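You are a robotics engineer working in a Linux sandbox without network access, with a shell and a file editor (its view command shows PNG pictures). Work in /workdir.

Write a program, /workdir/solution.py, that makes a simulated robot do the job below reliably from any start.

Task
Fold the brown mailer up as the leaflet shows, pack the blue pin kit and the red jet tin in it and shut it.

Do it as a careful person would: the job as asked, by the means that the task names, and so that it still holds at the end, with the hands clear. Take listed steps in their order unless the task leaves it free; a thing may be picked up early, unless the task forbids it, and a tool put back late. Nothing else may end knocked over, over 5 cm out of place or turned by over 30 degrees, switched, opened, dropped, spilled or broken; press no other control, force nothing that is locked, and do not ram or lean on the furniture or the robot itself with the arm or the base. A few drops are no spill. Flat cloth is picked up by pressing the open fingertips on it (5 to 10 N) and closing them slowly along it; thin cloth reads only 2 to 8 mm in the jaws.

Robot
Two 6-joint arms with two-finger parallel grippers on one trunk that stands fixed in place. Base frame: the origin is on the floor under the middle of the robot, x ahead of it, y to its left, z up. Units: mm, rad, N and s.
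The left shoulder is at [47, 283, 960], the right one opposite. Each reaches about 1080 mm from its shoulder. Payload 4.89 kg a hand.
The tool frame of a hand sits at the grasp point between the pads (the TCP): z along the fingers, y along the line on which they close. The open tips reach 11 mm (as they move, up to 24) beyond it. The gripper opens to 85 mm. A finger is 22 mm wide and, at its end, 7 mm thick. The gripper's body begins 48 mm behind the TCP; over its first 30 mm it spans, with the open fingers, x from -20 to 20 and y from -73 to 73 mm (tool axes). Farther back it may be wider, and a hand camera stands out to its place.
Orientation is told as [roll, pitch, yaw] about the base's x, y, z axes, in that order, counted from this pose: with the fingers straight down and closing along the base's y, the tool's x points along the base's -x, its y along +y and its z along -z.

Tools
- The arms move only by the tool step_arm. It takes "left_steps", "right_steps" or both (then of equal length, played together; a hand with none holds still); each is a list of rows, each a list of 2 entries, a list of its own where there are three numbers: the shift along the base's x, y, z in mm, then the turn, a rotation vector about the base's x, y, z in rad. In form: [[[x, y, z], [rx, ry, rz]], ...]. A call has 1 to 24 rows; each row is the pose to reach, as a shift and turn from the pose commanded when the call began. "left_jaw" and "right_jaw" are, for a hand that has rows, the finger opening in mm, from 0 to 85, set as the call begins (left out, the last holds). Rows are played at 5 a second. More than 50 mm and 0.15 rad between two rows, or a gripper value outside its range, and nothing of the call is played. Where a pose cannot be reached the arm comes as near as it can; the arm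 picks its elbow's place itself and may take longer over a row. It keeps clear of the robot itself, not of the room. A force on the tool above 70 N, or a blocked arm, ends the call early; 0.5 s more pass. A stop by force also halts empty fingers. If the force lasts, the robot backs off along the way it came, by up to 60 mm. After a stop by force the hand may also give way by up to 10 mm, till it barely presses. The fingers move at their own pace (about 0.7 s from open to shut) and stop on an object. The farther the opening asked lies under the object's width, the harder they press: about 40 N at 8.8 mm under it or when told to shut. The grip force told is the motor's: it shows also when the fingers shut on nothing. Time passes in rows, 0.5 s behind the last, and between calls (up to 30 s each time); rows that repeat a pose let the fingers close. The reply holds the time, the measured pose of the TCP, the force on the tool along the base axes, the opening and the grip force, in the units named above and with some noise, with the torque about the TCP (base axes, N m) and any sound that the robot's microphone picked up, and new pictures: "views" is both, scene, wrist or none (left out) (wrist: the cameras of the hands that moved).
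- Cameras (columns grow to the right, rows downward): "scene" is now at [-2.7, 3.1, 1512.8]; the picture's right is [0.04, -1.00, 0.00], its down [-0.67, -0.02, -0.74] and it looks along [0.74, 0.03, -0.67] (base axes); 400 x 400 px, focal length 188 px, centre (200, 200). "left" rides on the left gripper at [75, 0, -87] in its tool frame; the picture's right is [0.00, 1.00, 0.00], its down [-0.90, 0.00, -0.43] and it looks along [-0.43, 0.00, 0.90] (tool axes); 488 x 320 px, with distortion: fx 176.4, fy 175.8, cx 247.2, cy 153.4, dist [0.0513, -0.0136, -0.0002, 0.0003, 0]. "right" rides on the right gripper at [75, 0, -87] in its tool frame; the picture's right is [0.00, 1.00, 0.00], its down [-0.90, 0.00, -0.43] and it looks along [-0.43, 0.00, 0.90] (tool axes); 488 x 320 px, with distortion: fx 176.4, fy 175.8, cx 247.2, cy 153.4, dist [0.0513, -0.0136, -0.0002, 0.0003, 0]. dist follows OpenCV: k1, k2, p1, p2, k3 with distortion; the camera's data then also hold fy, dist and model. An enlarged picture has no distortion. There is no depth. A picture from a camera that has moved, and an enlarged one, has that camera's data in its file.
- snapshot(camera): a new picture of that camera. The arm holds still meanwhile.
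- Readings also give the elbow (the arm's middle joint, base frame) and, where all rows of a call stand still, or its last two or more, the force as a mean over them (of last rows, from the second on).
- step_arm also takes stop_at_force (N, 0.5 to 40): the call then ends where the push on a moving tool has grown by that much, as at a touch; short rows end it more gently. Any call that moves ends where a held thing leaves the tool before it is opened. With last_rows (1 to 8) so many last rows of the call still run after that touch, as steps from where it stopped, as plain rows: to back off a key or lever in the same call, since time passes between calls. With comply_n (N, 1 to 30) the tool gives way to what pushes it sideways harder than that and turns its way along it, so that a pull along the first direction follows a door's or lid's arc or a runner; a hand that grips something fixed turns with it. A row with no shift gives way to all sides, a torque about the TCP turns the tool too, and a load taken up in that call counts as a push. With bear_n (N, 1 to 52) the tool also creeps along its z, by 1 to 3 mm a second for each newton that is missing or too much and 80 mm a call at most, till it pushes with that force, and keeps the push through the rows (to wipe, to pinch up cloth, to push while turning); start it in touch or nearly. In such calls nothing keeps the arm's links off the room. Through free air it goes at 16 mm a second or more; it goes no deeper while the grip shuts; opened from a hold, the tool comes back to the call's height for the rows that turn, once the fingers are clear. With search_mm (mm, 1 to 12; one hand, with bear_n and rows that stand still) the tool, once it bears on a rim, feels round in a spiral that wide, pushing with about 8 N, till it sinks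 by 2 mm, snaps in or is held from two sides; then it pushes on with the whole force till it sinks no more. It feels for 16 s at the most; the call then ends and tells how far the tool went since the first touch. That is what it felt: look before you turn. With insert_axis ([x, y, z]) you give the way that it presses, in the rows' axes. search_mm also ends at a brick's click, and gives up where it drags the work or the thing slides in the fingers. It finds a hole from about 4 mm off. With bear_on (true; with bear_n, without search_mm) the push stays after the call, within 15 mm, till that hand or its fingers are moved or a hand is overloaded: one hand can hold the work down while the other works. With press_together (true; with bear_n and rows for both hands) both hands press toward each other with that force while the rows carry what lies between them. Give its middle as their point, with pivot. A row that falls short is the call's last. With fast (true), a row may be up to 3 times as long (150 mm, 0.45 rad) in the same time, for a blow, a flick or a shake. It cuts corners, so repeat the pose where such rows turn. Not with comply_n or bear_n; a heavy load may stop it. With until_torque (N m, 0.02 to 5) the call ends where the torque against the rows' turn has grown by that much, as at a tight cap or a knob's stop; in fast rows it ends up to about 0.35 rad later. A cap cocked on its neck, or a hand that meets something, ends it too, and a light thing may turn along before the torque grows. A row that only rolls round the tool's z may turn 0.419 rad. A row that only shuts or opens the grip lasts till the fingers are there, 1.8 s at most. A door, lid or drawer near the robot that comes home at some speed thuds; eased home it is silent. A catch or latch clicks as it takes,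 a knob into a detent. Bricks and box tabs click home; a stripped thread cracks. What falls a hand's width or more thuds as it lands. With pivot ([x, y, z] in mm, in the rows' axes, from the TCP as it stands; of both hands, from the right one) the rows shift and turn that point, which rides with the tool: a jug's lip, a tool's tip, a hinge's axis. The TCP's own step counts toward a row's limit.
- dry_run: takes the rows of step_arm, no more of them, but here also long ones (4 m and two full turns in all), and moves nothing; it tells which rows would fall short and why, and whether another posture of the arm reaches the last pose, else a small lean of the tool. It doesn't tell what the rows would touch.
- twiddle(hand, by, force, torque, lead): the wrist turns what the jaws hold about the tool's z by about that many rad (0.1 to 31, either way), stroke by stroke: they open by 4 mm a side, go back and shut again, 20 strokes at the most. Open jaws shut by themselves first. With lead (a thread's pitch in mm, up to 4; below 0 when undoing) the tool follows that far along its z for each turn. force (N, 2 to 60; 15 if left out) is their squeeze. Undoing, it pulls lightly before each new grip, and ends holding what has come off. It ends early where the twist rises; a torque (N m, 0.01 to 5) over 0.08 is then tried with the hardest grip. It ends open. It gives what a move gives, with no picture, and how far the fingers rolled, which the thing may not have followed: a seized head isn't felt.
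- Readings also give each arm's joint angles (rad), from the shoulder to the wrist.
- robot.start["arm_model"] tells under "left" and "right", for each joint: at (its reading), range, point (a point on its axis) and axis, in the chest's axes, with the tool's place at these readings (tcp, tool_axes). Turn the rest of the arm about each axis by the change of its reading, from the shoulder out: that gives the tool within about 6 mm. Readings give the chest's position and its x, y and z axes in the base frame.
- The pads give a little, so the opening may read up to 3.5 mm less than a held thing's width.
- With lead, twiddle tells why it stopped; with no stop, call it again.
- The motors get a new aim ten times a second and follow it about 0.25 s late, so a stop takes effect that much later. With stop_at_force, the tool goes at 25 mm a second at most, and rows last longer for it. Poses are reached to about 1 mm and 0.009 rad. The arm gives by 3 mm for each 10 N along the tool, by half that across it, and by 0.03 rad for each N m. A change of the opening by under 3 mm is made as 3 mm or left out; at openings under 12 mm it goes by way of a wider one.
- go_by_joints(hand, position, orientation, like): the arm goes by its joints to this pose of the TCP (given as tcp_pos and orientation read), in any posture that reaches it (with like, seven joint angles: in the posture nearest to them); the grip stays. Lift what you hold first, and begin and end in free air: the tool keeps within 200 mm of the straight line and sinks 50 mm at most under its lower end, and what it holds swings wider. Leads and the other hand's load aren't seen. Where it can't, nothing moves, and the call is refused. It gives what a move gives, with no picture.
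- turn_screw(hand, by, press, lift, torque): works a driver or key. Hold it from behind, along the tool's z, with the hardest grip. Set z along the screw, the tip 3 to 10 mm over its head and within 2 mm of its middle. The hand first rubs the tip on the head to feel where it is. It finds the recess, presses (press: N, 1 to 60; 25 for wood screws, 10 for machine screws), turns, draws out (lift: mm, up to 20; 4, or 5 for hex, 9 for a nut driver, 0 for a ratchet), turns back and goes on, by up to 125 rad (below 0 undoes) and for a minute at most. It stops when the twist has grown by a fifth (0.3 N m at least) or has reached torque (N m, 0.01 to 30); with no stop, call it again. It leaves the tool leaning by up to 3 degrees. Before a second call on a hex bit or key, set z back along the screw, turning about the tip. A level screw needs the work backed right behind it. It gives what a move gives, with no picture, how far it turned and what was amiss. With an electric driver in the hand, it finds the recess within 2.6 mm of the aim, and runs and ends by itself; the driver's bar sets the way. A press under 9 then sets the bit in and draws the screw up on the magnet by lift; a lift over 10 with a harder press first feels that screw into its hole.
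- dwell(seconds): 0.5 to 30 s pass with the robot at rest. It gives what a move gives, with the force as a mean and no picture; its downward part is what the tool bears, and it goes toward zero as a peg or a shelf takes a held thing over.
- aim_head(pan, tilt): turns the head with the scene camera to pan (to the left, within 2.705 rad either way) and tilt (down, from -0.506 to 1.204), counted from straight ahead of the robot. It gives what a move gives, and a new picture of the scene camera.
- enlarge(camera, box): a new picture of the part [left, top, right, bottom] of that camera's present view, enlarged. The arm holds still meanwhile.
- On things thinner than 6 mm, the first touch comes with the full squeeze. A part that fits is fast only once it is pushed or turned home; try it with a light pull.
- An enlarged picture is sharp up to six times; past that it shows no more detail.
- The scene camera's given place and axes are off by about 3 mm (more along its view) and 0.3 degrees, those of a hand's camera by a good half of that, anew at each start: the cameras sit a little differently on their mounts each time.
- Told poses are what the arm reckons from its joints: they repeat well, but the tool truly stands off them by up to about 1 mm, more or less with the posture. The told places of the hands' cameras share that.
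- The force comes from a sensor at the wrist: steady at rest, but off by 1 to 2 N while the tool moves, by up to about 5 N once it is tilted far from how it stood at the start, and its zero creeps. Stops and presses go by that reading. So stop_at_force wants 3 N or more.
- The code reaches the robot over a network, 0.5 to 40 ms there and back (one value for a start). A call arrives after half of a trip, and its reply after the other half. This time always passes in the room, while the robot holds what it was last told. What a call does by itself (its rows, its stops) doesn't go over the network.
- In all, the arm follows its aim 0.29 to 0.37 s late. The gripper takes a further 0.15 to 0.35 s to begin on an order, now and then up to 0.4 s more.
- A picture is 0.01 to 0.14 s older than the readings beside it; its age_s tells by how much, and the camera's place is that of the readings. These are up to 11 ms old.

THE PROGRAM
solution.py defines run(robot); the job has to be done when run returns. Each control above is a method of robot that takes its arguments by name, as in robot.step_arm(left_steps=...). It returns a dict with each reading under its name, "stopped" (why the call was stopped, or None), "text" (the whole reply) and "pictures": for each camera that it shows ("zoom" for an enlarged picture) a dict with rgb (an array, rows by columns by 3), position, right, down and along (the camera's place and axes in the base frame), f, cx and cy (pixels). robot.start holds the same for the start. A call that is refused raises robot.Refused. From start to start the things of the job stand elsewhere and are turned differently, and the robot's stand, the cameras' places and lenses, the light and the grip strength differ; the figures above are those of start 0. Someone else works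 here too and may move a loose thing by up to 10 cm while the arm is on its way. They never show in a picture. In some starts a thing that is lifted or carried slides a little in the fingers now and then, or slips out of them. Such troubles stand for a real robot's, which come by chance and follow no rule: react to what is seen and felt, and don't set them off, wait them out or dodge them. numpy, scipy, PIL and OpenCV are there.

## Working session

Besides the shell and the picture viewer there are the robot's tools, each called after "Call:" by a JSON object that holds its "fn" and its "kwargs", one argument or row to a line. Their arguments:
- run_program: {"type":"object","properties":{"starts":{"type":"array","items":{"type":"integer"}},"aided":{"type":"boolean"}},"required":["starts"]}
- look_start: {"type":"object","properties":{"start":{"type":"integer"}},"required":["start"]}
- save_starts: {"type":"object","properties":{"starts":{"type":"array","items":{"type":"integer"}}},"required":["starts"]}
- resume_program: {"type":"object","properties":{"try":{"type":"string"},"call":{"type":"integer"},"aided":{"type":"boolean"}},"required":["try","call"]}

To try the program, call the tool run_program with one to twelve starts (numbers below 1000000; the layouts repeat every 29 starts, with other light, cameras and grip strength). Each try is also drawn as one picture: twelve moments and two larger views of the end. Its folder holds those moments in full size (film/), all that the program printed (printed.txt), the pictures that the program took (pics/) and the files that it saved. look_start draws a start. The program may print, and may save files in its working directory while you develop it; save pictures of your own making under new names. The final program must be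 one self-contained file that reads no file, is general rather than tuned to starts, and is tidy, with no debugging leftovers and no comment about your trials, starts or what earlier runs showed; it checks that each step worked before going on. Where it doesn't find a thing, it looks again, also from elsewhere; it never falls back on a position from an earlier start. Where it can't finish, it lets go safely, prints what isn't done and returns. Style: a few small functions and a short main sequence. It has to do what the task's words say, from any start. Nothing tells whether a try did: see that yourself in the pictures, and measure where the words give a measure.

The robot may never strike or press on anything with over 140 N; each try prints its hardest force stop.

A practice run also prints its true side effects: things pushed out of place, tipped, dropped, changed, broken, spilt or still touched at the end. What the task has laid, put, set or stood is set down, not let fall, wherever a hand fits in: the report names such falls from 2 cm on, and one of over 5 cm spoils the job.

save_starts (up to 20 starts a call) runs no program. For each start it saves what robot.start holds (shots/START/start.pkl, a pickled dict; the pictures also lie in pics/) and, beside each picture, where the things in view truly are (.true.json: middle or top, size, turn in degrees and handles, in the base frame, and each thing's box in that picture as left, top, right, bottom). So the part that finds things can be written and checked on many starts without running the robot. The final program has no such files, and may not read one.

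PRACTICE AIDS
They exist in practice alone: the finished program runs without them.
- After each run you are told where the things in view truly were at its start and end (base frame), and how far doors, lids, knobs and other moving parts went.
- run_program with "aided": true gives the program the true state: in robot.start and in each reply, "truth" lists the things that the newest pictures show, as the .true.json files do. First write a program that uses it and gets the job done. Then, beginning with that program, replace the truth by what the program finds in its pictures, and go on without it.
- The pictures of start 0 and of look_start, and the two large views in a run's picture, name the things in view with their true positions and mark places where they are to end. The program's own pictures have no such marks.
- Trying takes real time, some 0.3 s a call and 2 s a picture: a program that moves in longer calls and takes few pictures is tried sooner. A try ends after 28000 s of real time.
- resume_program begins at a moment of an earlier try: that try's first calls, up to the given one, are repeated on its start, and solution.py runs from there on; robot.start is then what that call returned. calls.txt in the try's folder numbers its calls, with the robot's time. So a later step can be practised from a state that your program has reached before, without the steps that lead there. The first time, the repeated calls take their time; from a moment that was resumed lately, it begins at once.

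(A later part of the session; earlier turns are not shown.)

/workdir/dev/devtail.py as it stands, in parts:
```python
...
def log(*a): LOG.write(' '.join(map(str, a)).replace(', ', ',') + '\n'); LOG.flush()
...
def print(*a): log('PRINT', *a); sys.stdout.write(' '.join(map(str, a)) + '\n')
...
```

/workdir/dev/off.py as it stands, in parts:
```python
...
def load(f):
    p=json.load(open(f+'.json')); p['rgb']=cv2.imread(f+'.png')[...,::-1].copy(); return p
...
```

Call:
{"fn": "run_program", "kwargs": {
  "starts": [58,43,38,56,42,45,47,51],
  "aided": true
}}

```text
start 58: the program ran to its end; ended at 251 s after 99 calls; force stops 0; side effects: none; picture: runs/034_start58/film.png
truly, at the start (base frame, mm): brown mailer middle [769.0, 41.0, 741.0], turned -103.0 degrees; blue pin kit middle [820.0, 391.0, 749.0], turned 141.0 degrees; brown mailer inside top [773.0, 40.0, 743.0], turned -103.0 degrees; red jet tin middle [825.0, -355.0, 749.0], turned -41.0 degrees; brown mailer right inner wall middle [723.0, -153.0, 741.0], turned to 0.0 degrees (shut 90.0, open 0.0); brown mailer right wall top middle [731.0, -119.0, 741.0], turned to 0.0 degrees (shut 90.0, open 0.0); brown mailer right front ear middle [657.0, -56.0, 741.0], turned to -0.0 degrees (shut 90.0, open 0.0); brown mailer right outer wall middle [739.0, -86.0, 741.0], turned to -0.0 degrees (shut 90.0, open 0.0); brown mailer left front ear middle [712.0, 178.0, 741.0], turned to -0.0 degrees (shut 90.0, open 0.0); brown mailer right back ear middle [826.0, -96.0, 741.0], turned to 0.0 degrees (shut 90.0, open 0.0); brown mailer front wall middle [684.0, 61.0, 741.0], turned to 0.0 degrees (shut 90.0, open 0.0); brown mailer left inner wall middle [815.0, 235.0, 741.0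], turned to 0.0 degrees (shut 90.0, open 0.0); brown mailer left wall top middle [807.0, 201.0, 741.0], turned to 0.0 degrees (shut 90.0, open 0.0); brown mailer left outer wall middle [799.0, 168.0, 741.0], turned to -0.0 degrees (shut 90.0, open 0.0)
truly, at the end (base frame, mm): brown mailer middle [743.0, 5.0, 742.0], turned -88.0 degrees; blue pin kit middle [820.0, 391.0, 749.0], turned 141.0 degrees; brown mailer inside top [747.0, 5.0, 743.0], turned -88.0 degrees; red jet tin middle [825.0, -355.0, 749.0], turned -41.0 degrees; brown mailer left inner wall middle [736.0, 204.0, 742.0], turned to -0.1 degrees (shut 90.0, open 0.0); brown mailer left wall top middle [737.0, 170.0, 742.0], turned to -0.1 degrees (shut 90.0, open 0.0); brown mailer left front ear middle [673.0, 122.0, 771.0], turned to -8.0 degrees (shut 90.0, open 0.0); brown mailer left outer wall middle [738.0, 135.0, 742.0], turned to 0.1 degrees (shut 90.0, open 0.0); brown mailer left back ear middle [825.0, 128.0, 742.0], turned to 0.0 degrees (shut 90.0, open 0.0); brown mailer left lid wing middle [914.0, 122.0, 742.0], turned to 0.0 degrees (shut 90.0, open 0.0); brown mailer front wall middle [681.0, 3.0, 772.0], turned to 79.6 degrees (shut 90.0, open 0.0); brown mailer back wall middle [831.0, 8.0, 742.0], turned to -0.0 degrees (shut 90.0, open 0.0); brown mailer right front ear middle [682.0, -117.0, 771.0], turned to -8.2 degrees (shut 90.0, open 0.0); brown mailer right inner wall middle [750.0, -194.0, 742.0], turned to -0.1 degrees (shut 90.0, open 0.0); brown mailer right wall top middle [749.0, -160.0, 742.0], turned to -0.1 degrees (shut 90.0, open 0.0); brown mailer lid middle [918.0, 11.0, 742.0], turned to 0.0 degrees (shut 90.0, open 0.0)
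truly, parts that move: brown mailer right inner wall turns from 90 (shut) to 0 (open) degrees: 0 at the start, -0.1 to 0 on the way, -0.1 at the end; brown mailer right wall top turns from 90 (shut) to 0 (open) degrees: 0 at the start, -0.1 to 0 on the way, -0.1 at the end; brown mailer right front ear turns from 90 (shut) to 0 (open) degrees: -0 at the start, -27.7 to -0 on the way, -8.2 at the end; brown mailer right outer wall turns from 90 (shut) to 0 (open) degrees: -0 at the start, -0 to 0.5 on the way, 0.1 at the end; brown mailer left front ear turns from 90 (shut) to 0 (open) degrees: -0 at the start, -27.7 to -0 on the way, -8 at the end; brown mailer right back ear turns from 90 (shut) to 0 (open) degrees: 0 at the start, 0 to 0.3 on the way, 0.2 at the end; brown mailer front wall turns from 90 (shut) to 0 (open) degrees: 0 at the start, 0 to 146.4 on the way, 79.6 at the end; brown mailer left inner wall turns from 90 (shut) to 0 (open) degrees: 0 at the start, -0.1 to 0 on the way, -0.1 at the end
Stopped: fold_back left a fold short of its angle. Not done: fold the mailer, pack the items, shut the mailer

start 43: the program ran to its end; ended at 682 s after 330 calls; force stops 0; side effects: none; picture: runs/034_start43/film.png
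truly, at the start (base frame, mm): brown mailer middle [758.0, -50.0, 741.0], turned 19.0 degrees; blue pin kit middle [865.0, 235.0, 749.0], turned 177.0 degrees; brown mailer inside top [756.0, -46.0, 743.0], turned 19.0 degrees; red jet tin middle [662.0, -319.0, 749.0], turned 126.0 degrees; brown mailer left inner wall middle [569.0, -114.0, 741.0], turned to -0.0 degrees (shut 90.0, open 0.0); brown mailer left lid wing middle [597.0, 80.0, 741.0], turned to 0.0 degrees (shut 90.0, open 0.0); brown mailer tuck flap middle [675.0, 193.0, 741.0], turned to -0.0 degrees (shut 90.0, open 0.0); brown mailer left wall top middle [602.0, -103.0, 741.0], turned to -0.0 degrees (shut 90.0, open 0.0); brown mailer lid middle [701.0, 115.0, 741.0], turned to -0.0 degrees (shut 90.0, open 0.0); brown mailer left front ear middle [672.0, -171.0, 741.0], turned to -0.0 degrees (shut 90.0, open 0.0); brown mailer left outer wall middle [635.0, -92.0, 741.0], turned to -0.0 degrees (shut 90.0, open 0.0); brown mailer left back ear middle [616.0, -7.0, 741.0], turned to 0.0 degrees (shut 90.0, open 0.0); brown mailer back wall middle [729.0, 33.0, 741.0], turned to -0.0 degrees (shut 90.0, open 0.0); brown mailer right lid wing middle [806.0, 151.0, 741.0], turned to 0.0 degrees (shut 90.0, open 0.0); brown mailer front wall middle [786.0, -133.0, 741.0], turned to 0.0 degrees (shut 90.0, open 0.0); brown mailer right back ear middle [843.0, 71.0, 741.0], turned to 0.0 degrees (shut 90.0, open 0.0)
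truly, at the end (base frame, mm): brown mailer middle [644.0, 26.0, 741.0], turned -88.0 degrees; blue pin kit middle [645.0, 77.0, 752.0], turned -180.0 degrees; brown mailer inside top [648.0, 26.0, 743.0], turned -88.0 degrees; red jet tin middle [736.0, -361.0, 749.0], turned 135.0 degrees; brown mailer right lid wing middle [704.0, -82.0, 860.0], turned to -0.2 degrees (shut 90.0, open 0.0); brown mailer left lid wing middle [697.0, 138.0, 860.0], turned to -0.6 degrees (shut 90.0, open 0.0); brown mailer right wall top middle [647.0, -69.0, 805.0], turned to 80.5 degrees (shut 90.0, open 0.0); brown mailer left wall top middle [640.0, 121.0, 805.0], turned to 84.6 degrees (shut 90.0, open 0.0); brown mailer right outer wall middle [647.0, -72.0, 773.0], turned to 89.6 degrees (shut 90.0, open 0.0); brown mailer right inner wall middle [647.0, -65.0, 775.0], turned to 98.8 degrees (shut 90.0, open 0.0); brown mailer tuck flap middle [698.0, 28.0, 942.0], turned to 1.0 degrees (shut 90.0, open 0.0); brown mailer left outer wall middle [640.0, 125.0, 773.0], turned to 89.6 degrees (shut 90.0, open 0.0); brown mailer left inner wall middle [641.0, 117.0, 774.0], turned to 94.7 degrees (shut 90.0, open 0.0); brown mailer lid middle [700.0, 28.0, 859.0], turned to 1.7 degrees (shut 90.0, open 0.0); brown mailer back wall middle [701.0, 28.0, 773.0], turned to 89.2 degrees (shut 90.0, open 0.0); brown mailer front wall middle [587.0, 24.0, 773.0], turned to 89.2 degrees (shut 90.0, open 0.0)
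truly, parts that move: brown mailer left inner wall turns from 90 (shut) to 0 (open) degrees: -0 at the start, -0 to 103 on the way, 94.7 at the end; brown mailer left lid wing turns from 90 (shut) to 0 (open) degrees: 0 at the start, -5.1 to 0 on the way, -0.6 at the end; brown mailer tuck flap turns from 90 (shut) to 0 (open) degrees: -0 at the start, -0 to 1.7 on the way, 1 at the end; brown mailer left wall top turns from 90 (shut) to 0 (open) degrees: -0 at the start, -0 to 98.2 on the way, 84.6 at the end; brown mailer lid turns from 90 (shut) to 0 (open) degrees: -0 at the start, -58.6 to 17.2 on the way, 1.7 at the end; brown mailer left front ear turns from 90 (shut) to 0 (open) degrees: -0 at the start, -39.9 to 150.3 on the way, 89.5 at the end; brown mailer left outer wall turns from 90 (shut) to 0 (open) degrees: -0 at the start, -0 to 90.4 on the way, 89.6 at the end; brown mailer left back ear turns from 90 (shut) to 0 (open) degrees: 0 at the start, -12.3 to 137.6 on the way, 89.5 at the end
clear_away: the fingers missed the jet tin
Stopped: the items aren't both in the tray. Not done: pack the items, shut the mailer

start 38: the program ran to its end; ended at 291 s after 132 calls; force stops 1, the hardest at 70 N; side effects: none; picture: runs/034_start38/film.png
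truly, at the start (base frame, mm): brown mailer middle [786.0, -105.0, 741.0], turned 35.0 degrees; blue pin kit middle [706.0, 372.0, 749.0], turned -109.0 degrees; brown mailer inside top [784.0, -102.0, 743.0], turned 35.0 degrees; red jet tin middle [807.0, -410.0, 749.0], turned -154.0 degrees; brown mailer tuck flap middle [638.0, 105.0, 741.0], turned to -0.0 degrees (shut 90.0, open 0.0); brown mailer right lid wing middle [775.0, 101.0, 741.0], turned to 0.0 degrees (shut 90.0, open 0.0); brown mailer lid middle [685.0, 37.0, 741.0], turned to -0.0 degrees (shut 90.0, open 0.0); brown mailer left front ear middle [738.0, -245.0, 741.0], turned to -0.0 degrees (shut 90.0, open 0.0); brown mailer left inner wall middle [623.0, -220.0, 741.0], turned to 0.0 degrees (shut 90.0, open 0.0); brown mailer left wall top middle [651.0, -200.0, 741.0], turned to 0.0 degrees (shut 90.0, open 0.0); brown mailer right back ear middle [834.0, 35.0, 741.0], turned to 0.0 degrees (shut 90.0, open 0.0); brown mailer left outer wall middle [680.0, -180.0, 741.0], turned to -0.0 degrees (shut 90.0, open 0.0); brown mailer back wall middle [735.0, -33.0, 741.0], turned to -0.0 degrees (shut 90.0, open 0.0); brown mailer left lid wing middle [595.0, -26.0, 741.0], turned to 0.0 degrees (shut 90.0, open 0.0); brown mailer front wall middle [837.0, -177.0, 741.0], turned to 0.0 degrees (shut 90.0, open 0.0); brown mailer right outer wall middle [892.0, -30.0, 741.0], turned to -0.0 degrees (shut 90.0, open 0.0)
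truly, at the end (base frame, mm): brown mailer middle [678.0, -3.0, 742.0], turned -89.0 degrees; blue pin kit middle [727.0, 378.0, 749.0], turned -109.0 degrees; brown mailer inside top [682.0, -3.0, 743.0], turned -89.0 degrees; red jet tin middle [807.0, -410.0, 749.0], turned -154.0 degrees; brown mailer right inner wall middle [681.0, -202.0, 742.0], turned to -0.0 degrees (shut 90.0, open 0.0); brown mailer left inner wall middle [676.0, 196.0, 742.0], turned to -0.0 degrees (shut 90.0, open 0.0); brown mailer right wall top middle [680.0, -168.0, 742.0], turned to -0.0 degrees (shut 90.0, open 0.0); brown mailer left wall top middle [676.0, 162.0, 742.0], turned to -0.0 degrees (shut 90.0, open 0.0); brown mailer right front ear middle [612.0, -124.0, 769.0], turned to -0.4 degrees (shut 90.0, open 0.0); brown mailer left front ear middle [609.0, 116.0, 769.0], turned to -0.4 degrees (shut 90.0, open 0.0); brown mailer right outer wall middle [680.0, -133.0, 742.0], turned to 0.0 degrees (shut 90.0, open 0.0); brown mailer left outer wall middle [677.0, 127.0, 742.0], turned to 0.0 degrees (shut 90.0, open 0.0); brown mailer left back ear middle [763.0, 118.0, 742.0], turned to 0.4 degrees (shut 90.0, open 0.0); brown mailer right back ear middle [766.0, -122.0, 742.0], turned to 0.3 degrees (shut 90.0, open 0.0); brown mailer left lid wing middle [852.0, 110.0, 742.0], turned to 0.1 degrees (shut 90.0, open 0.0); brown mailer right lid wing middle [854.0, -111.0, 742.0], turned to 0.1 degrees (shut 90.0, open 0.0)
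truly, parts that move: brown mailer tuck flap turns from 90 (shut) to 0 (open) degrees: -0 at the start, -0 to -0 on the way, 0 at the end; brown mailer right lid wing turns from 90 (shut) to 0 (open) degrees: 0 at the start, 0 to 0.2 on the way, 0.1 at the end; brown mailer lid turns from 90 (shut) to 0 (open) degrees: -0 at the start, -0.2 to -0 on the way, 0 at the end; brown mailer left front ear turns from 90 (shut) to 0 (open) degrees: -0 at the start, -0.5 to 0.2 on the way, -0.4 at the end; brown mailer left inner wall turns from 90 (shut) to 0 (open) degrees: 0 at the start, 0 to 0 on the way, -0 at the end; brown mailer left wall top turns from 90 (shut) to 0 (open) degrees: 0 at the start, 0 to 0 on the way, -0 at the end; brown mailer right back ear turns from 90 (shut) to 0 (open) degrees: 0 at the start, -0.2 to 0.4 on the way, 0.3 at the end; brown mailer left outer wall turns from 90 (shut) to 0 (open) degrees: -0 at the start, -0 to 0.6 on the way, 0 at the end
fold_front: stopped in row 23 (left hand): the force on the tool passed its limit at 70 N (the readings are from after the stop); the commanded pose is now the measured one
Stopped: fold_back left a fold short of its angle. Not done: fold the mailer, pack the items, shut the mailer

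start 56: the program ran to its end; ended at 147 s after 89 calls; force stops 3, the hardest at 104 N; side effects: none; picture: runs/034_start56/film.png
truly, at the start (base frame, mm): brown mailer middle [768.0, 122.0, 741.0], turned 34.0 degrees; blue pin kit middle [908.0, 498.0, 749.0], turned 80.0 degrees; brown mailer inside top [766.0, 126.0, 743.0], turned 34.0 degrees; red jet tin middle [835.0, -149.0, 749.0], turned 106.0 degrees; brown mailer left inner wall middle [604.0, 11.0, 741.0], turned to -0.0 degrees (shut 90.0, open 0.0); brown mailer left front ear middle [718.0, -17.0, 741.0], turned to -0.0 degrees (shut 90.0, open 0.0); brown mailer left wall top middle [632.0, 30.0, 741.0], turned to -0.0 degrees (shut 90.0, open 0.0); brown mailer left outer wall middle [661.0, 50.0, 741.0], turned to -0.0 degrees (shut 90.0, open 0.0); brown mailer left back ear middle [621.0, 127.0, 741.0], turned to 0.0 degrees (shut 90.0, open 0.0); brown mailer front wall middle [818.0, 50.0, 741.0], turned to 0.0 degrees (shut 90.0, open 0.0)
truly, at the end (base frame, mm): brown mailer middle [774.0, 1.0, 742.0], turned -89.0 degrees; blue pin kit middle [908.0, 498.0, 749.0], turned 80.0 degrees; brown mailer inside top [778.0, 1.0, 743.0], turned -89.0 degrees; red jet tin middle [832.0, -300.0, 749.0], turned 97.0 degrees; brown mailer right inner wall middle [779.0, -198.0, 742.0], turned to 0.0 degrees (shut 90.0, open 0.0); brown mailer left inner wall middle [769.0, 200.0, 742.0], turned to 0.0 degrees (shut 90.0, open 0.0); brown mailer left wall top middle [770.0, 166.0, 742.0], turned to 0.0 degrees (shut 90.0, open 0.0); brown mailer right wall top middle [778.0, -164.0, 742.0], turned to 0.3 degrees (shut 90.0, open 0.0); brown mailer left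 outer wall middle [771.0, 131.0, 742.0], turned to 0.0 degrees (shut 90.0, open 0.0); brown mailer right outer wall middle [777.0, -129.0, 742.0], turned to 0.0 degrees (shut 90.0, open 0.0); brown mailer left back ear middle [858.0, 123.0, 742.0], turned to 0.0 degrees (shut 90.0, open 0.0); brown mailer right back ear middle [863.0, -117.0, 742.0], turned to 0.1 degrees (shut 90.0, open 0.0); brown mailer right front ear middle [690.0, -121.0, 742.0], turned to 0.0 degrees (shut 90.0, open 0.0); brown mailer left front ear middle [684.0, 119.0, 742.0], turned to 0.0 degrees (shut 90.0, open 0.0); brown mailer left lid wing middle [946.0, 115.0, 742.0], turned to 0.0 degrees (shut 90.0, open 0.0); brown mailer right lid wing middle [951.0, -105.0, 742.0], turned to 0.0 degrees (shut 90.0, open 0.0)
truly, parts that move: brown mailer left inner wall turns from 90 (shut) to 0 (open) degrees: -0 at the start, -0 to -0 on the way, 0 at the end; brown mailer left front ear turns from 90 (shut) to 0 (open) degrees: -0 at the start, -0 to 0.1 on the way, 0 at the end; brown mailer left wall top turns from 90 (shut) to 0 (open) degrees: -0 at the start, -0 to 0.1 on the way, 0 at the end; brown mailer left outer wall turns from 90 (shut) to 0 (open) degrees: -0 at the start, -0 to -0 on the way, 0 at the end; brown mailer left back ear turns from 90 (shut) to 0 (open) degrees: 0 at the start, 0 to 0.1 on the way, 0 at the end; brown mailer front wall turns from 90 (shut) to 0 (open) degrees: 0 at the start, 0 to 0 on the way, 0 at the end; brown mailer back wall turns from 90 (shut) to 0 (open) degrees: -0 at the start, -0 to -0 on the way, 0 at the end; brown mailer right back ear turns from 90 (shut) to 0 (open) degrees: 0 at the start, 0 to 0.1 on the way, 0.1 at the end
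fold_front: stopped in row 18 (right hand): the force on the tool passed its limit at 78 N (the readings are from after the stop); the commanded pose is now the measured one
fold_front: stopped in row 18 (right hand): the force on the tool passed its limit at 104 N (the readings are from after the stop); the commanded pose is now the measured one
fold_front: stopped in row 18 (right hand): the force on the tool passed its limit at 78 N (the readings are from after the stop); the commanded pose is now the measured one
Stopped: fold_front left a fold short of its angle. Not done: fold the mailer, pack the items, shut the mailer

start 42: the program ran to its end; ended at 271 s after 118 calls; force stops 1, the hardest at 70 N; side effects: none; picture: runs/034_start42/film.png
truly, at the start (base frame, mm): brown mailer middle [774.0, -65.0, 741.0], turned -33.0 degrees; blue pin kit middle [731.0, 213.0, 749.0], turned 99.0 degrees; brown mailer inside top [776.0, -62.0, 743.0], turned -33.0 degrees; red jet tin middle [807.0, -281.0, 749.0], turned -38.0 degrees; brown mailer front wall middle [726.0, -138.0, 741.0], turned to 0.0 degrees (shut 90.0, open 0.0); brown mailer right front ear middle [826.0, -203.0, 741.0], turned to -0.0 degrees (shut 90.0, open 0.0); brown mailer left front ear middle [626.0, -72.0, 741.0], turned to -0.0 degrees (shut 90.0, open 0.0); brown mailer left inner wall middle [608.0, 44.0, 741.0], turned to 0.0 degrees (shut 90.0, open 0.0); brown mailer right outer wall middle [882.0, -137.0, 741.0], turned to -0.0 degrees (shut 90.0, open 0.0); brown mailer left back ear middle [721.0, 73.0, 741.0], turned to 0.0 degrees (shut 90.0, open 0.0); brown mailer left lid wing middle [778.0, 142.0, 741.0], turned to 0.0 degrees (shut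 90.0, open 0.0); brown mailer left wall top middle [636.0, 26.0, 741.0], turned to -0.0 degrees (shut 90.0, open 0.0); brown mailer right wall top middle [912.0, -156.0, 741.0], turned to 0.0 degrees (shut 90.0, open 0.0); brown mailer right inner wall middle [940.0, -175.0, 741.0], turned to 0.0 degrees (shut 90.0, open 0.0); brown mailer left outer wall middle [665.0, 6.0, 741.0], turned to -0.0 degrees (shut 90.0, open 0.0); brown mailer right back ear middle [922.0, -59.0, 741.0], turned to 0.0 degrees (shut 90.0, open 0.0)
truly, at the end (base frame, mm): brown mailer middle [728.0, 9.0, 742.0], turned -83.0 degrees; blue pin kit middle [777.0, 353.0, 749.0], turned 99.0 degrees; brown mailer inside top [732.0, 9.0, 743.0], turned -83.0 degrees; red jet tin middle [807.0, -281.0, 749.0], turned -38.0 degrees; brown mailer left inner wall middle [704.0, 206.0, 742.0], turned to -0.0 degrees (shut 90.0, open 0.0); brown mailer left wall top middle [708.0, 172.0, 742.0], turned to 0.0 degrees (shut 90.0, open 0.0); brown mailer left front ear middle [647.0, 120.0, 770.0], turned to -1.0 degrees (shut 90.0, open 0.0); brown mailer left outer wall middle [712.0, 138.0, 742.0], turned to 0.0 degrees (shut 90.0, open 0.0); brown mailer left back ear middle [799.0, 138.0, 742.0], turned to 0.4 degrees (shut 90.0, open 0.0); brown mailer left lid wing middle [888.0, 140.0, 742.0], turned to 0.1 degrees (shut 90.0, open 0.0); brown mailer front wall middle [661.0, 1.0, 771.0], turned to 70.1 degrees (shut 90.0, open 0.0); brown mailer back wall middle [815.0, 20.0, 742.0], turned to -0.0 degrees (shut 90.0, open 0.0); brown mailer lid middle [901.0, 30.0, 742.0], turned to 0.0 degrees (shut 90.0, open 0.0); brown mailer right front ear middle [676.0, -118.0, 770.0], turned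 to -1.0 degrees (shut 90.0, open 0.0); brown mailer right inner wall middle [752.0, -189.0, 742.0], turned to -0.1 degrees (shut 90.0, open 0.0); brown mailer tuck flap middle [983.0, 40.0, 742.0], turned to -0.0 degrees (shut 90.0, open 0.0)
truly, parts that move: brown mailer front wall turns from 90 (shut) to 0 (open) degrees: 0 at the start, 0 to 136.8 on the way, 70.1 at the end; brown mailer right front ear turns from 90 (shut) to 0 (open) degrees: -0 at the start, -6.6 to -0 on the way, -1 at the end; brown mailer left front ear turns from 90 (shut) to 0 (open) degrees: -0 at the start, -6.6 to -0 on the way, -1 at the end; brown mailer left inner wall turns from 90 (shut) to 0 (open) degrees: 0 at the start, 0 to 0 on the way, -0 at the end; brown mailer right outer wall turns from 90 (shut) to 0 (open) degrees: -0 at the start, -0 to 0.4 on the way, 0.1 at the end; brown mailer left back ear turns from 90 (shut) to 0 (open) degrees: 0 at the start, 0 to 0.5 on the way, 0.4 at the end; brown mailer left lid wing turns from 90 (shut) to 0 (open) degrees: 0 at the start, 0 to 0.1 on the way, 0.1 at the end; brown mailer left wall top turns from 90 (shut) to 0 (open) degrees: -0 at the start, -0 to -0 on the way, 0 at the end
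fold_front: stopped in row 23 (left hand): the force on the tool passed its limit at 70 N (the readings are from after the stop); the commanded pose is now the measured one
Stopped: fold_back left a fold short of its angle. Not done: fold the mailer, pack the items, shut the mailer

start 45: the program ran to its end; ended at 515 s after 249 calls; force stops 0; side effects: none; picture: runs/034_start45/film.png
truly, at the start (base frame, mm): brown mailer middle [732.0, 45.0, 741.0], turned -103.0 degrees; blue pin kit middle [656.0, 288.0, 749.0], turned 138.0 degrees; brown mailer inside top [735.0, 45.0, 743.0], turned -103.0 degrees; red jet tin middle [848.0, -227.0, 749.0], turned 153.0 degrees; brown mailer right front ear middle [621.0, -53.0, 741.0], turned to -0.0 degrees (shut 90.0, open 0.0); brown mailer right inner wall middle [688.0, -149.0, 741.0], turned to 0.0 degrees (shut 90.0, open 0.0); brown mailer left front ear middle [673.0, 181.0, 741.0], turned to -0.0 degrees (shut 90.0, open 0.0); brown mailer left inner wall middle [775.0, 240.0, 741.0], turned to 0.0 degrees (shut 90.0, open 0.0); brown mailer right wall top middle [695.0, -115.0, 741.0], turned to 0.0 degrees (shut 90.0, open 0.0); brown mailer right outer wall middle [703.0, -81.0, 741.0], turned to -0.0 degrees (shut 90.0, open 0.0); brown mailer left wall top middle [768.0, 206.0, 741.0], turned to 0.0 degrees (shut 90.0, open 0.0); brown mailer left outer wall middle [760.0, 172.0, 741.0], turned to -0.0 degrees (shut 90.0, open 0.0); brown mailer front wall middle [646.0, 65.0, 741.0], turned to 0.0 degrees (shut 90.0, open 0.0); brown mailer right back ear middle [790.0, -91.0, 741.0], turned to 0.0 degrees (shut 90.0, open 0.0); brown mailer left back ear middle [842.0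, 144.0, 741.0], turned to 0.0 degrees (shut 90.0, open 0.0)
truly, at the end (base frame, mm): brown mailer middle [632.0, 1.0, 741.0], turned -90.0 degrees; blue pin kit middle [723.0, 377.0, 749.0], turned 138.0 degrees; brown mailer inside top [636.0, 1.0, 743.0], turned -90.0 degrees; red jet tin middle [823.0, -300.0, 749.0], turned 146.0 degrees; brown mailer left lid wing middle [706.0, 111.0, 858.0], turned to -0.8 degrees (shut 90.0, open 0.0); brown mailer right lid wing middle [707.0, -109.0, 859.0], turned to -0.9 degrees (shut 90.0, open 0.0); brown mailer right wall top middle [633.0, -137.0, 794.0], turned to 34.0 degrees (shut 90.0, open 0.0); brown mailer right inner wall middle [633.0, -109.0, 811.0], turned to 69.3 degrees (shut 90.0, open 0.0); brown mailer left inner wall middle [632.0, 200.0, 743.0], turned to 0.0 degrees (shut 90.0, open 0.0); brown mailer right outer wall middle [633.0, -117.0, 766.0], turned to 51.5 degrees (shut 90.0, open 0.0); brown mailer left back ear middle [669.0, 100.0, 775.0], turned to 79.5 degrees (shut 90.0, open 0.0); brown mailer right back ear middle [669.0, -99.0, 775.0], turned to 80.0 degrees (shut 90.0, open 0.0); brown mailer left wall top middle [632.0, 165.0, 742.0], turned to 0.2 degrees (shut 90.0, open 0.0); brown mailer left front ear middle [598.0, 96.0, 774.0], turned to 89.6 degrees (shut 90.0, open 0.0); brown mailer right front ear middle [598.0, -95.0, 774.0], turned to 89.0 degrees (shut 90.0, open 0.0); brown mailer tuck flap middle [718.0, 1.0, 940.0], turned to 0.1 degrees (shut 90.0, open 0.0)
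truly, parts that move: brown mailer right front ear turns from 90 (shut) to 0 (open) degrees: -0 at the start, -34.3 to 152.2 on the way, 89 at the end; brown mailer right inner wall turns from 90 (shut) to 0 (open) degrees: 0 at the start, 0 to 118.2 on the way, 69.3 at the end; brown mailer left front ear turns from 90 (shut) to 0 (open) degrees: -0 at the start, -34.3 to 153.7 on the way, 89.6 at the end; brown mailer left inner wall turns from 90 (shut) to 0 (open) degrees: 0 at the start, 0 to 0 on the way, 0 at the end; brown mailer right wall top turns from 90 (shut) to 0 (open) degrees: 0 at the start, -0.1 to 76 on the way, 34 at the end; brown mailer right outer wall turns from 90 (shut) to 0 (open) degrees: -0 at the start, -0 to 90.4 on the way, 51.5 at the end; brown mailer left wall top turns from 90 (shut) to 0 (open) degrees: 0 at the start, 0 to 0.2 on the way, 0.2 at the end; brown mailer left outer wall turns from 90 (shut) to 0 (open) degrees: -0 at the start, -0 to 10.5 on the way, 0.7 at the end
Stopped: roll_side left a fold short of its angle. Not done: fold the mailer, pack the items, shut the mailer

start 47: the program ran to its end; ended at 780 s after 368 calls; force stops 0; side effects: none; picture: runs/034_start47/film.png
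truly, at the start (base frame, mm): brown mailer middle [752.0, 29.0, 741.0], turned -43.0 degrees; blue pin kit middle [721.0, 276.0, 749.0], turned 67.0 degrees; brown mailer inside top [755.0, 32.0, 743.0], turned -43.0 degrees; red jet tin middle [843.0, -453.0, 749.0], turned 73.0 degrees; brown mailer left lid wing middle [791.0, 232.0, 741.0], turned to 0.0 degrees (shut 90.0, open 0.0); brown mailer left back ear middle [724.0, 174.0, 741.0], turned to 0.0 degrees (shut 90.0, open 0.0); brown mailer left inner wall middle [607.0, 165.0, 741.0], turned to 0.0 degrees (shut 90.0, open 0.0); brown mailer left wall top middle [632.0, 142.0, 741.0], turned to 0.0 degrees (shut 90.0, open 0.0); brown mailer left outer wall middle [657.0, 118.0, 741.0], turned to -0.0 degrees (shut 90.0, open 0.0); brown mailer lid middle [871.0, 156.0, 741.0], turned to -0.0 degrees (shut 90.0, open 0.0); brown mailer tuck flap middle [928.0, 216.0, 741.0], turned to -0.0 degrees (shut 90.0, open 0.0); brown mailer back wall middle [812.0, 93.0, 741.0], turned to -0.0 degrees (shut 90.0, open 0.0); brown mailer left front ear middle [605.0, 48.0, 741.0], turned to -0.0 degrees (shut 90.0, open 0.0)
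truly, at the end (base frame, mm): brown mailer middle [700.0, 6.0, 741.0], turned -90.0 degrees; blue pin kit middle [702.0, 52.0, 752.0], turned 178.0 degrees; brown mailer inside top [704.0, 6.0, 743.0], turned -90.0 degrees; red jet tin middle [843.0, -453.0, 749.0], turned 73.0 degrees; brown mailer left lid wing middle [757.0, 116.0, 860.0], turned to -0.8 degrees (shut 90.0, open 0.0); brown mailer right lid wing middle [757.0, -104.0, 860.0], turned to -0.8 degrees (shut 90.0, open 0.0); brown mailer left wall top middle [700.0, 101.0, 805.0], turned to 85.6 degrees (shut 90.0, open 0.0); brown mailer right wall top middle [700.0, -89.0, 805.0], turned to 80.2 degrees (shut 90.0, open 0.0); brown mailer left outer wall middle [700.0, 105.0, 773.0], turned to 89.6 degrees (shut 90.0, open 0.0); brown mailer right outer wall middle [700.0, -92.0, 773.0], turned to 89.6 degrees (shut 90.0, open 0.0); brown mailer tuck flap middle [755.0, 6.0, 942.0], turned to 0.9 degrees (shut 90.0, open 0.0); brown mailer left inner wall middle [700.0, 97.0, 774.0], turned to 93.7 degrees (shut 90.0, open 0.0); brown mailer right inner wall middle [700.0, -85.0, 775.0], turned to 99.0 degrees (shut 90.0, open 0.0); brown mailer left front ear middle [668.0, 101.0, 772.0], turned to 89.5 degrees (shut 90.0, open 0.0); brown mailer lid middle [757.0, 6.0, 859.0], turned to 1.6 degrees (shut 90.0, open 0.0); brown mailer back wall middle [757.0, 6.0, 773.0], turned to 89.2 degrees (shut 90.0, open 0.0)
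truly, parts that move: brown mailer left lid wing turns from 90 (shut) to 0 (open) degrees: 0 at the start, -4.8 to 0 on the way, -0.8 at the end; brown mailer left back ear turns from 90 (shut) to 0 (open) degrees: 0 at the start, -12.1 to 136.9 on the way, 89.5 at the end; brown mailer left inner wall turns from 90 (shut) to 0 (open) degrees: 0 at the start, 0 to 108.9 on the way, 93.7 at the end; brown mailer left wall top turns from 90 (shut) to 0 (open) degrees: 0 at the start, 0 to 98.4 on the way, 85.6 at the end; brown mailer left outer wall turns from 90 (shut) to 0 (open) degrees: -0 at the start, -0 to 90.4 on the way, 89.6 at the end; brown mailer lid turns from 90 (shut) to 0 (open) degrees: -0 at the start, -57.3 to 13.6 on the way, 1.6 at the end; brown mailer tuck flap turns from 90 (shut) to 0 (open) degrees: -0 at the start, -0 to 1.6 on the way, 0.9 at the end; brown mailer back wall turns from 90 (shut) to 0 (open) degrees: -0 at the start, -0.2 to 146.2 on the way, 89.2 at the end
Stopped: the items aren't both in the tray. Not done: pack the items, shut the mailer

start 51: the program ran to its end; ended at 287 s after 131 calls; force stops 1, the hardest at 70 N; side effects: none; picture: runs/034_start51/film.png
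truly, at the start (base frame, mm): brown mailer middle [772.0, 120.0, 741.0], turned -30.0 degrees; blue pin kit middle [703.0, 356.0, 749.0], turned -86.0 degrees; brown mailer inside top [774.0, 124.0, 743.0], turned -30.0 degrees; red jet tin middle [720.0, -286.0, 749.0], turned 17.0 degrees; brown mailer front wall middle [729.0, 44.0, 741.0], turned to 0.0 degrees (shut 90.0, open 0.0); brown mailer left inner wall middle [599.0, 219.0, 741.0], turned to 0.0 degrees (shut 90.0, open 0.0); brown mailer right front ear middle [834.0, -15.0, 741.0], turned to -0.0 degrees (shut 90.0, open 0.0); brown mailer left wall top middle [629.0, 202.0, 741.0], turned to 0.0 degrees (shut 90.0, open 0.0); brown mailer left front ear middle [625.0, 104.0, 741.0], turned to -0.0 degrees (shut 90.0, open 0.0); brown mailer left outer wall middle [659.0, 184.0, 741.0], turned to -0.0 degrees (shut 90.0, open 0.0); brown mailer left back ear middle [711.0, 255.0, 741.0], turned to 0.0 degrees (shut 90.0, open 0.0); brown mailer left lid wing middle [763.0, 327.0, 741.0], turned to 0.0 degrees (shut 90.0, open 0.0); brown mailer right outer wall middle [885.0, 56.0, 741.0], turned to -0.0 degrees (shut 90.0, open 0.0); brown mailer right wall top middle [916.0, 38.0, 741.0], turned to 0.0 degrees (shut 90.0, open 0.0); brown mailer right inner wall middle [945.0, 22.0, 741.0], turned to 0.0 degrees (shut 90.0, open 0.0); brown mailer back wall middle [816.0, 197.0, 741.0], turned to -0.0 degrees (shut 90.0, open 0.0)
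truly, at the end (base frame, mm): brown mailer middle [682.0, 2.0, 742.0], turned -87.0 degrees; blue pin kit middle [654.0, 453.0, 749.0], turned -86.0 degrees; brown mailer inside top [686.0, 2.0, 743.0], turned -87.0 degrees; red jet tin middle [720.0, -286.0, 749.0], turned 17.0 degrees; brown mailer right inner wall middle [692.0, -197.0, 742.0], turned to 0.0 degrees (shut 90.0, open 0.0); brown mailer left inner wall middle [671.0, 201.0, 742.0], turned to -0.0 degrees (shut 90.0, open 0.0); brown mailer right wall top middle [690.0, -163.0, 742.0], turned to 0.0 degrees (shut 90.0, open 0.0); brown mailer left wall top middle [673.0, 167.0, 742.0], turned to 0.0 degrees (shut 90.0, open 0.0); brown mailer right front ear middle [620.0, -121.0, 769.0], turned to -0.8 degrees (shut 90.0, open 0.0); brown mailer left front ear middle [608.0, 118.0, 769.0], turned to -0.8 degrees (shut 90.0, open 0.0); brown mailer left outer wall middle [675.0, 132.0, 742.0], turned to 0.0 degrees (shut 90.0, open 0.0); brown mailer right outer wall middle [688.0, -128.0, 742.0], turned to 0.0 degrees (shut 90.0, open 0.0); brown mailer left back ear middle [762.0, 126.0, 742.0], turned to 0.2 degrees (shut 90.0, open 0.0); brown mailer right back ear middle [774.0, -113.0, 742.0], turned to 0.2 degrees (shut 90.0, open 0.0); brown mailer left lid wing middle [850.0, 121.0, 742.0], turned to 0.1 degrees (shut 90.0, open 0.0); brown mailer front wall middle [614.0, -2.0, 771.0], turned to 68.7 degrees (shut 90.0, open 0.0)
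truly, parts that move: brown mailer front wall turns from 90 (shut) to 0 (open) degrees: 0 at the start, -0.2 to 132.9 on the way, 68.7 at the end; brown mailer left inner wall turns from 90 (shut) to 0 (open) degrees: 0 at the start, 0 to 0 on the way, -0 at the end; brown mailer right front ear turns from 90 (shut) to 0 (open) degrees: -0 at the start, -0.9 to -0 on the way, -0.8 at the end; brown mailer left wall top turns from 90 (shut) to 0 (open) degrees: 0 at the start, 0 to 0 on the way, 0 at the end; brown mailer left front ear turns from 90 (shut) to 0 (open) degrees: -0 at the start, -0.9 to -0 on the way, -0.8 at the end; brown mailer left outer wall turns from 90 (shut) to 0 (open) degrees: -0 at the start, -0 to 0.6 on the way, 0 at the end; brown mailer left back ear turns from 90 (shut) to 0 (open) degrees: 0 at the start, 0 to 0.3 on the way, 0.2 at the end; brown mailer left lid wing turns from 90 (shut) to 0 (open) degrees: 0 at the start, 0 to 0.1 on the way, 0.1 at the end
fold_front: stopped in row 22 (left hand): the force on the tool passed its limit at 70 N (the readings are from after the stop); the commanded pose is now the measured one
Stopped: fold_back left a fold short of its angle. Not done: fold the mailer, pack the items, shut the mailer
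```

```bash
cd /workdir; for r in runs/034*; do echo $r $(grep -c LOOK $r/log.txt) looks; grep -E "PRINT|END" $r/log.txt | cut -c1-200; done
```

```text
runs/034_start38 8 looks
PRINT fold_front: stopped in row 23 (left hand): the force on the tool passed its limit at 70 N (the readings are from after the stop); the commanded pose is now the measured one
PRINT Stopped: fold_back left a fold short of its angle. Not done: fold the mailer,pack the items,shut the mailer
END real 562 s 551.0
runs/034_start42 7 looks
PRINT fold_front: stopped in row 23 (left hand): the force on the tool passed its limit at 70 N (the readings are from after the stop); the commanded pose is now the measured one
PRINT Stopped: fold_back left a fold short of its angle. Not done: fold the mailer,pack the items,shut the mailer
END real 549 s 602.5
runs/034_start43 23 looks
PRINT clear_away: the fingers missed the jet tin
PRINT Stopped: the items aren't both in the tray. Not done: pack the items,shut the mailer
END real 1244 s 553.0
runs/034_start45 12 looks
PRINT Stopped: roll_side left a fold short of its angle. Not done: fold the mailer,pack the items,shut the mailer
END real 1018 s 550.5
runs/034_start47 23 looks
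PRINT Stopped: the items aren't both in the tray. Not done: pack the items,shut the mailer
END real 1554 s 602.5
runs/034_start51 8 looks
PRINT fold_front: stopped in row 22 (left hand): the force on the tool passed its limit at 70 N (the readings are from after the stop); the commanded pose is now the measured one
PRINT Stopped: fold_back left a fold short of its angle. Not done: fold the mailer,pack the items,shut the mailer
END real 555 s 553.5
runs/034_start56 7 looks
PRINT fold_front: stopped in row 18 (right hand): the force on the tool passed its limit at 78 N (the readings are from after the stop); the commanded pose is now the measured one
PRINT fold_front: stopped in row 18 (right hand): the force on the tool passed its limit at 104 N (the readings are from after the stop); the commanded pose is now the measured one
PRINT fold_front: stopped in row 18 (right hand): the force on the tool passed its limit at 78 N (the readings are from after the stop); the commanded pose is now the measured one
PRINT Stopped: fold_front left a fold short of its angle. Not done: fold the mailer,pack the items,shut the mailer
END real 313 s 684.625
runs/034_start58 6 looks
PRINT Stopped: fold_back left a fold short of its angle. Not done: fold the mailer,pack the items,shut the mailer
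END real 475 s 651.375
```

```bash
cd /workdir && cat > dev/lg.sh <<'E'
#!/bin/bash
# lg.sh run from to
awk -v a=$2 -v b=$3 '($1+0>=a && $1+0<=b){p=1} ($1+0>b){p=0} p' /workdir/runs/$1/log.txt | sed -E 's/<attempt:[0-9]+//; s/:[0-9]+</</; s/the force on the tool passed its limit/LIMIT/; s/\(the readings.*//; s/ +/ /g' | cut -c1-${4:-160}
E
chmod +x dev/lg.sh; grep -n "fold_front" runs/034_start42/log.txt | head -3 | cut -c1-30; dev/lg.sh 034_start42 36 76; echo; grep LOOK runs/034_start56/log.txt | cut -c1-100; python3 - <<'E'
import pickle
L=pickle.load(open('/workdir/dev/layouts.pkl','rb')); print(type(L), L[27] if not isinstance(L,dict) else L.get(27))
E
```

```text
34:40 53 pin:569<fold_front:59
36:42 59 pin:571<fold_front:59
37:43 64 fold_front:599<attemp
36 LOOK [82.0,-1.3,1.1] m341 cpu0 err [0.5,-1.3,0.1]
 find pin kit scene [778.3,351.9,99.5] [1.3,-1.1,0.5]
 find jet tin scene [808.8,-281.9,162.3] [1.8,-0.9,0.0]
40 53 pin<fold_front:596 l[-4.9,21.8,48.0]w0 
41 57 feel<descend:370 l[-5.2,22.0,14.1]w0 
42 59 pin<fold_front:596 l[-5.2,22.1,5.3]w0L[0,-6,18] 
43 64 fold_front:599 L[1,-5,18] r[30.0,-110.3,-29.3]w0 
44 69 fold_front:600 r[29.9,-22.1,38.6]w0 stopped in row 23 (left hand): LIMIT at 70 N 
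PRINT fold_front: stopped in row 23 (left hand): LIMIT at 70 N 
45 70 set_jaw<let_go:379 r[29.9,-22.6,39.0]w0 
46 72 let_go<withdraw:410 r[70.4,-28.8,107.8]w0 
47 73 set_jaw<let_go:379 l[-5.7,25.9,6.6]w0 
48 74 let_go<withdraw:410 l[-46.2,35.8,75.8]w0 
49 78 stand_back<look:426 l[-213.7,24.6,198.3]w0 r[215.2,15.7,197.8]w0 
52 LOOK [94.8,-5.3,5.0] m435 cpu1 err [1.3,-1.3,-0.0] fr=73/73 rfe=-1/-1 lfe=-3/-1
53 83 fold_back:617 r[124.6,245.9,53.5]w0 
54 85 take_wall<fold_back:618 l[-35.0,-73.0,80.5]w40 
55 91 feel<descend:370 l[-35.6,-62.9,32.1]w40 
56 93 set_jaw<take_wall:586 l[-35.0,-62.6,31.0]w3 
57 97 fold_back:619 l[-35.2,-83.1,14.9]w3 
58 99 fold_back:620 r[63.1,248.1,41.1]w0R[3,4,1] 
59 104 fold_back:621 l[-35.8,-53.0,31.9]w4 
 MOVED brown mailer [700.0,1.0,749.0] [706.0,4.0,742.0] -80.0 0
60 105 set_jaw<let_go:379 l[-35.0,-54.1,31.2]w24 
61 106 let_go<fold_back:622 l[-34.5,-49.4,101.2]w24 
62 110 pin<fold_back:623 l[45.7,-19.1,47.7]w0 
63 114 feel<descend:370 l[45.1,-18.7,11.5]w0 
64 116 pin<fold_back:623 l[44.8,-18.8,5.1]w0L[-2,-4,16] 
65 120 fold_back:624 L[-2,-3,17] r[62.3,50.1,185.1]w0 
66 123 fold_back:625 L[-2,-3,16] r[75.5,62.9,51.8]w0 
67 127 fold_back:626 L[-1,-3,16] r[74.6,13.0,22.4]w0 
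68 134 wait<fold_back:627 L[-2,-3,16] 
69 137 fold_back:628 L[-2,-1,16] r[190.1,98.8,89.3]w0 
70 138 fold_back:629 l[44.9,-19.4,80.5]w0 
71 142 stand_back<look:426 l[-212.0,38.7,200.3]w0 r[216.2,1.0,198.9]w0 
74 LOOK [106.5,4.0,9.1] m444 cpu2 err [1.0,-1.0,0.1] fr=72/72 ba=3/-0 li=-4/0 rfe=-0/-1 rbe=-3/0 lfe=-3/-1 lbe=-3/0
75 146 fold_back:617 r[147.7,176.1,146.0]w0 right hand out of reach,approached as far as the arm can: row 10 (row 10: joint 3 at its end (1 is at the shoulder);
76 148 take_wall<fold_back:618 l[-35.4,-73.5,81.7]w40 

6 LOOK [187.0,121.4,124.0] m327 cpu0 err [-0.0,-0.6,-0.0]
23 LOOK [84.1,121.2,124.0] m245 cpu0 err [0.8,-0.8,0.0]
36 LOOK [179.2,10.2,88.3] m339 cpu0 err [-0.1,-1.8,0.3]
50 LOOK [84.8,-2.2,1.4] m342 cpu0 err [0.4,-2.2,-0.6]
65 LOOK [86.4,-2.0,1.4] m342 cpu1 err [-0.0,-2.0,0.4] fr=1/0 rfe=0/0 lfe=1/0
77 LOOK [88.3,-1.7,1.3] m345 cpu1 err [0.9,-1.7,0.3] fr=1/0 rfe=0/0 lfe=1/0
89 LOOK [89.9,-1.1,1.3] m344 cpu1 err [0.5,-2.1,0.3] fr=1/0 rfe=0/0 lfe=1/0
<class 'dict'> {'edge': np.float64(597.7026319184622), 'pose': array([768.55992474, 122.3048073 ,  34.08681817]), 'kit': [908.0, 498.0, 80.0], 'tin': [835.0, -149.0]}
```

```bash
cd /workdir && for r in 033_start2 033_start13 033_start19 034_start58 034_start43 034_start45 034_start47 034_start38 034_start51; do echo $r; grep -E "fold_front:(599|600|601|597|598)" runs/$r/log.txt | grep -v "^.*pin" | head -4| sed -E 's/<attempt:[0-9]+//; s/the force.*//' | cut -c1-150; done; dev/lg.sh 034_start58 26 50 220
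```

```text
033_start2
25 36 fold_front:597 L[-1,-5,20] r[29.8,-109.9,-29.1]w0 
26 42 fold_front:598 L[0,3,17] r[28.6,-19.0,30.7]w0R[1,-12,11] 
27 48 wait:383<fold_front:599 L[0,3,17] R[1,-9,8]
28 51 fold_front:600 L[0,2,17] r[59.5,-100.4,111.0]w0 
033_start13
67 92 fold_front:597 L[-1,-5,16] r[29.7,-109.5,-28.9]w0 
68 98 fold_front:598 L[-1,4,13] r[29.9,-18.1,30.6]w0R[0,-11,10] 
69 104 wait:383<fold_front:599 L[-1,4,13] R[-1,-8,8]
70 108 fold_front:600 L[-1,2,14] r[60.3,-98.6,109.9]w0 
033_start19
73 103 fold_front:597 L[1,-5,18] r[30.1,-110.7,-26.5]w0 
74 108 fold_front:598 L[2,3,15] r[29.8,-19.3,32.3]w0R[1,-12,9] 
75 115 wait:383<fold_front:599 L[2,3,15] R[1,-9,7]
76 118 fold_front:600 L[2,3,16] r[59.9,-100.9,112.6]w0 
034_start58
25 38 fold_front:599 L[0,-6,15] r[29.8,-109.7,-29.3]w0 
26 43 fold_front:600 L[-2,-2,14] r[29.5,-17.2,31.6]w0R[2,-7,10] 
27 50 wait:383<fold_front:601 L[-2,-2,14] R[1,-5,8]
034_start43
72 104 fold_front:599 L[-1,-9,20] r[30.7,-109.8,-29.4]w0 
73 110 fold_front:600 L[1,2,17] r[29.4,-19.1,30.2]w0R[-2,-12,11] 
74 116 wait:383<fold_front:601 L[1,2,17] R[-3,-9,8]
034_start45
62 82 fold_front:599 L[0,-7,20] r[29.9,-110.2,-29.1]w0 
63 88 fold_front:600 L[3,4,16] r[29.5,-19.9,29.8]w0R[-2,-10,10] 
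64 94 wait:383<fold_front:601 L[2,4,16] R[-3,-8,7]
034_start47
43 61 fold_front:599 L[-1,-7,18] r[30.5,-110.4,-28.9]w0 
44 66 fold_front:600 L[-3,1,16] r[29.6,-17.5,30.8]w0R[0,-8,11] 
45 72 wait:383<fold_front:601 L[-2,1,16] R[-1,-5,9]
034_start38
57 85 fold_front:599 L[-1,-7,17] r[30.6,-109.9,-29.2]w0 
58 90 fold_front:600  r[30.5,-22.8,37.7]w0  stopped in row 23 (left hand): 
034_start51
56 81 fold_front:599 L[1,-6,18] r[29.4,-109.5,-29.4]w0 
57 85 fold_front:600  r[29.2,-26.5,39.9]w0  stopped in row 22 (left hand): 
26 43 fold_front:600 L[-2,-2,14] r[29.5,-17.2,31.6]w0R[2,-7,10] 
27 50 wait<fold_front:601 L[-2,-2,14] R[1,-5,8]
28 53 fold_front:602 L[-1,-3,14] r[59.7,-99.6,110.2]w0 
29 55 fold_front:603 l[-30.7,10.0,109.6]w0 
30 59 stand_back<look:426 l[-216.1,13.9,199.6]w0 r[214.5,26.7,200.1]w0 
33 LOOK [87.4,-1.2,0.6] m419 cpu1 err [-0.3,0.8,-0.4] fr=82/86 rfe=-10/-12 lfe=-11/-12
34 63 fold_back:617 r[133.4,219.7,137.4]w0 right hand out of reach,approached as far as the arm can: row 12 (row 12: joint 3 at its end (1 is at the shoulder); short by 9.0 mm and 0.052 rad) 
35 66 take_wall<fold_back:618 l[-35.4,-67.2,82.3]w40 
36 71 feel<descend:370 l[-35.1,-60.1,32.9]w40 
37 73 set_jaw<take_wall:586 l[-34.5,-59.9,31.2]w3 
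 MOVED brown mailer [739.0,-2.0,742.0] [736.0,-2.0,761.0] -89.0 19
38 78 fold_back:619 l[-35.1,-83.1,15.0]w3 
39 79 fold_back:620 r[70.0,220.8,124.3]w0 
 MOVED brown mailer [736.0,-2.0,761.0] [739.0,-2.0,742.0] -90.0 0
40 84 fold_back:621 l[-35.3,-54.4,31.7]w3 
41 86 set_jaw<let_go:379 l[-35.5,-54.5,31.9]w24 
42 87 let_go<fold_back:622 l[-35.4,-49.6,101.0]w24 
43 90 pin<fold_back:623 l[45.0,-19.0,48.0]w0 
44 94 feel<descend:370 l[45.0,-18.6,12.3]w0 
45 96 pin<fold_back:623 l[44.8,-18.8,4.9]w0L[-2,-4,17] 
46 101 fold_back:624 L[-2,-3,17] r[70.4,22.5,269.1]w0 
47 104 fold_back:625 L[-1,-3,17] r[83.7,35.6,136.7]w0 
48 107 fold_back:626 L[-1,-3,17] r[84.7,-13.9,106.6]w0 
49 114 wait<fold_back:627 L[-1,-3,17] 
50 117 fold_back:628 L[-2,-3,17] r[198.9,71.4,173.4]w0 
```

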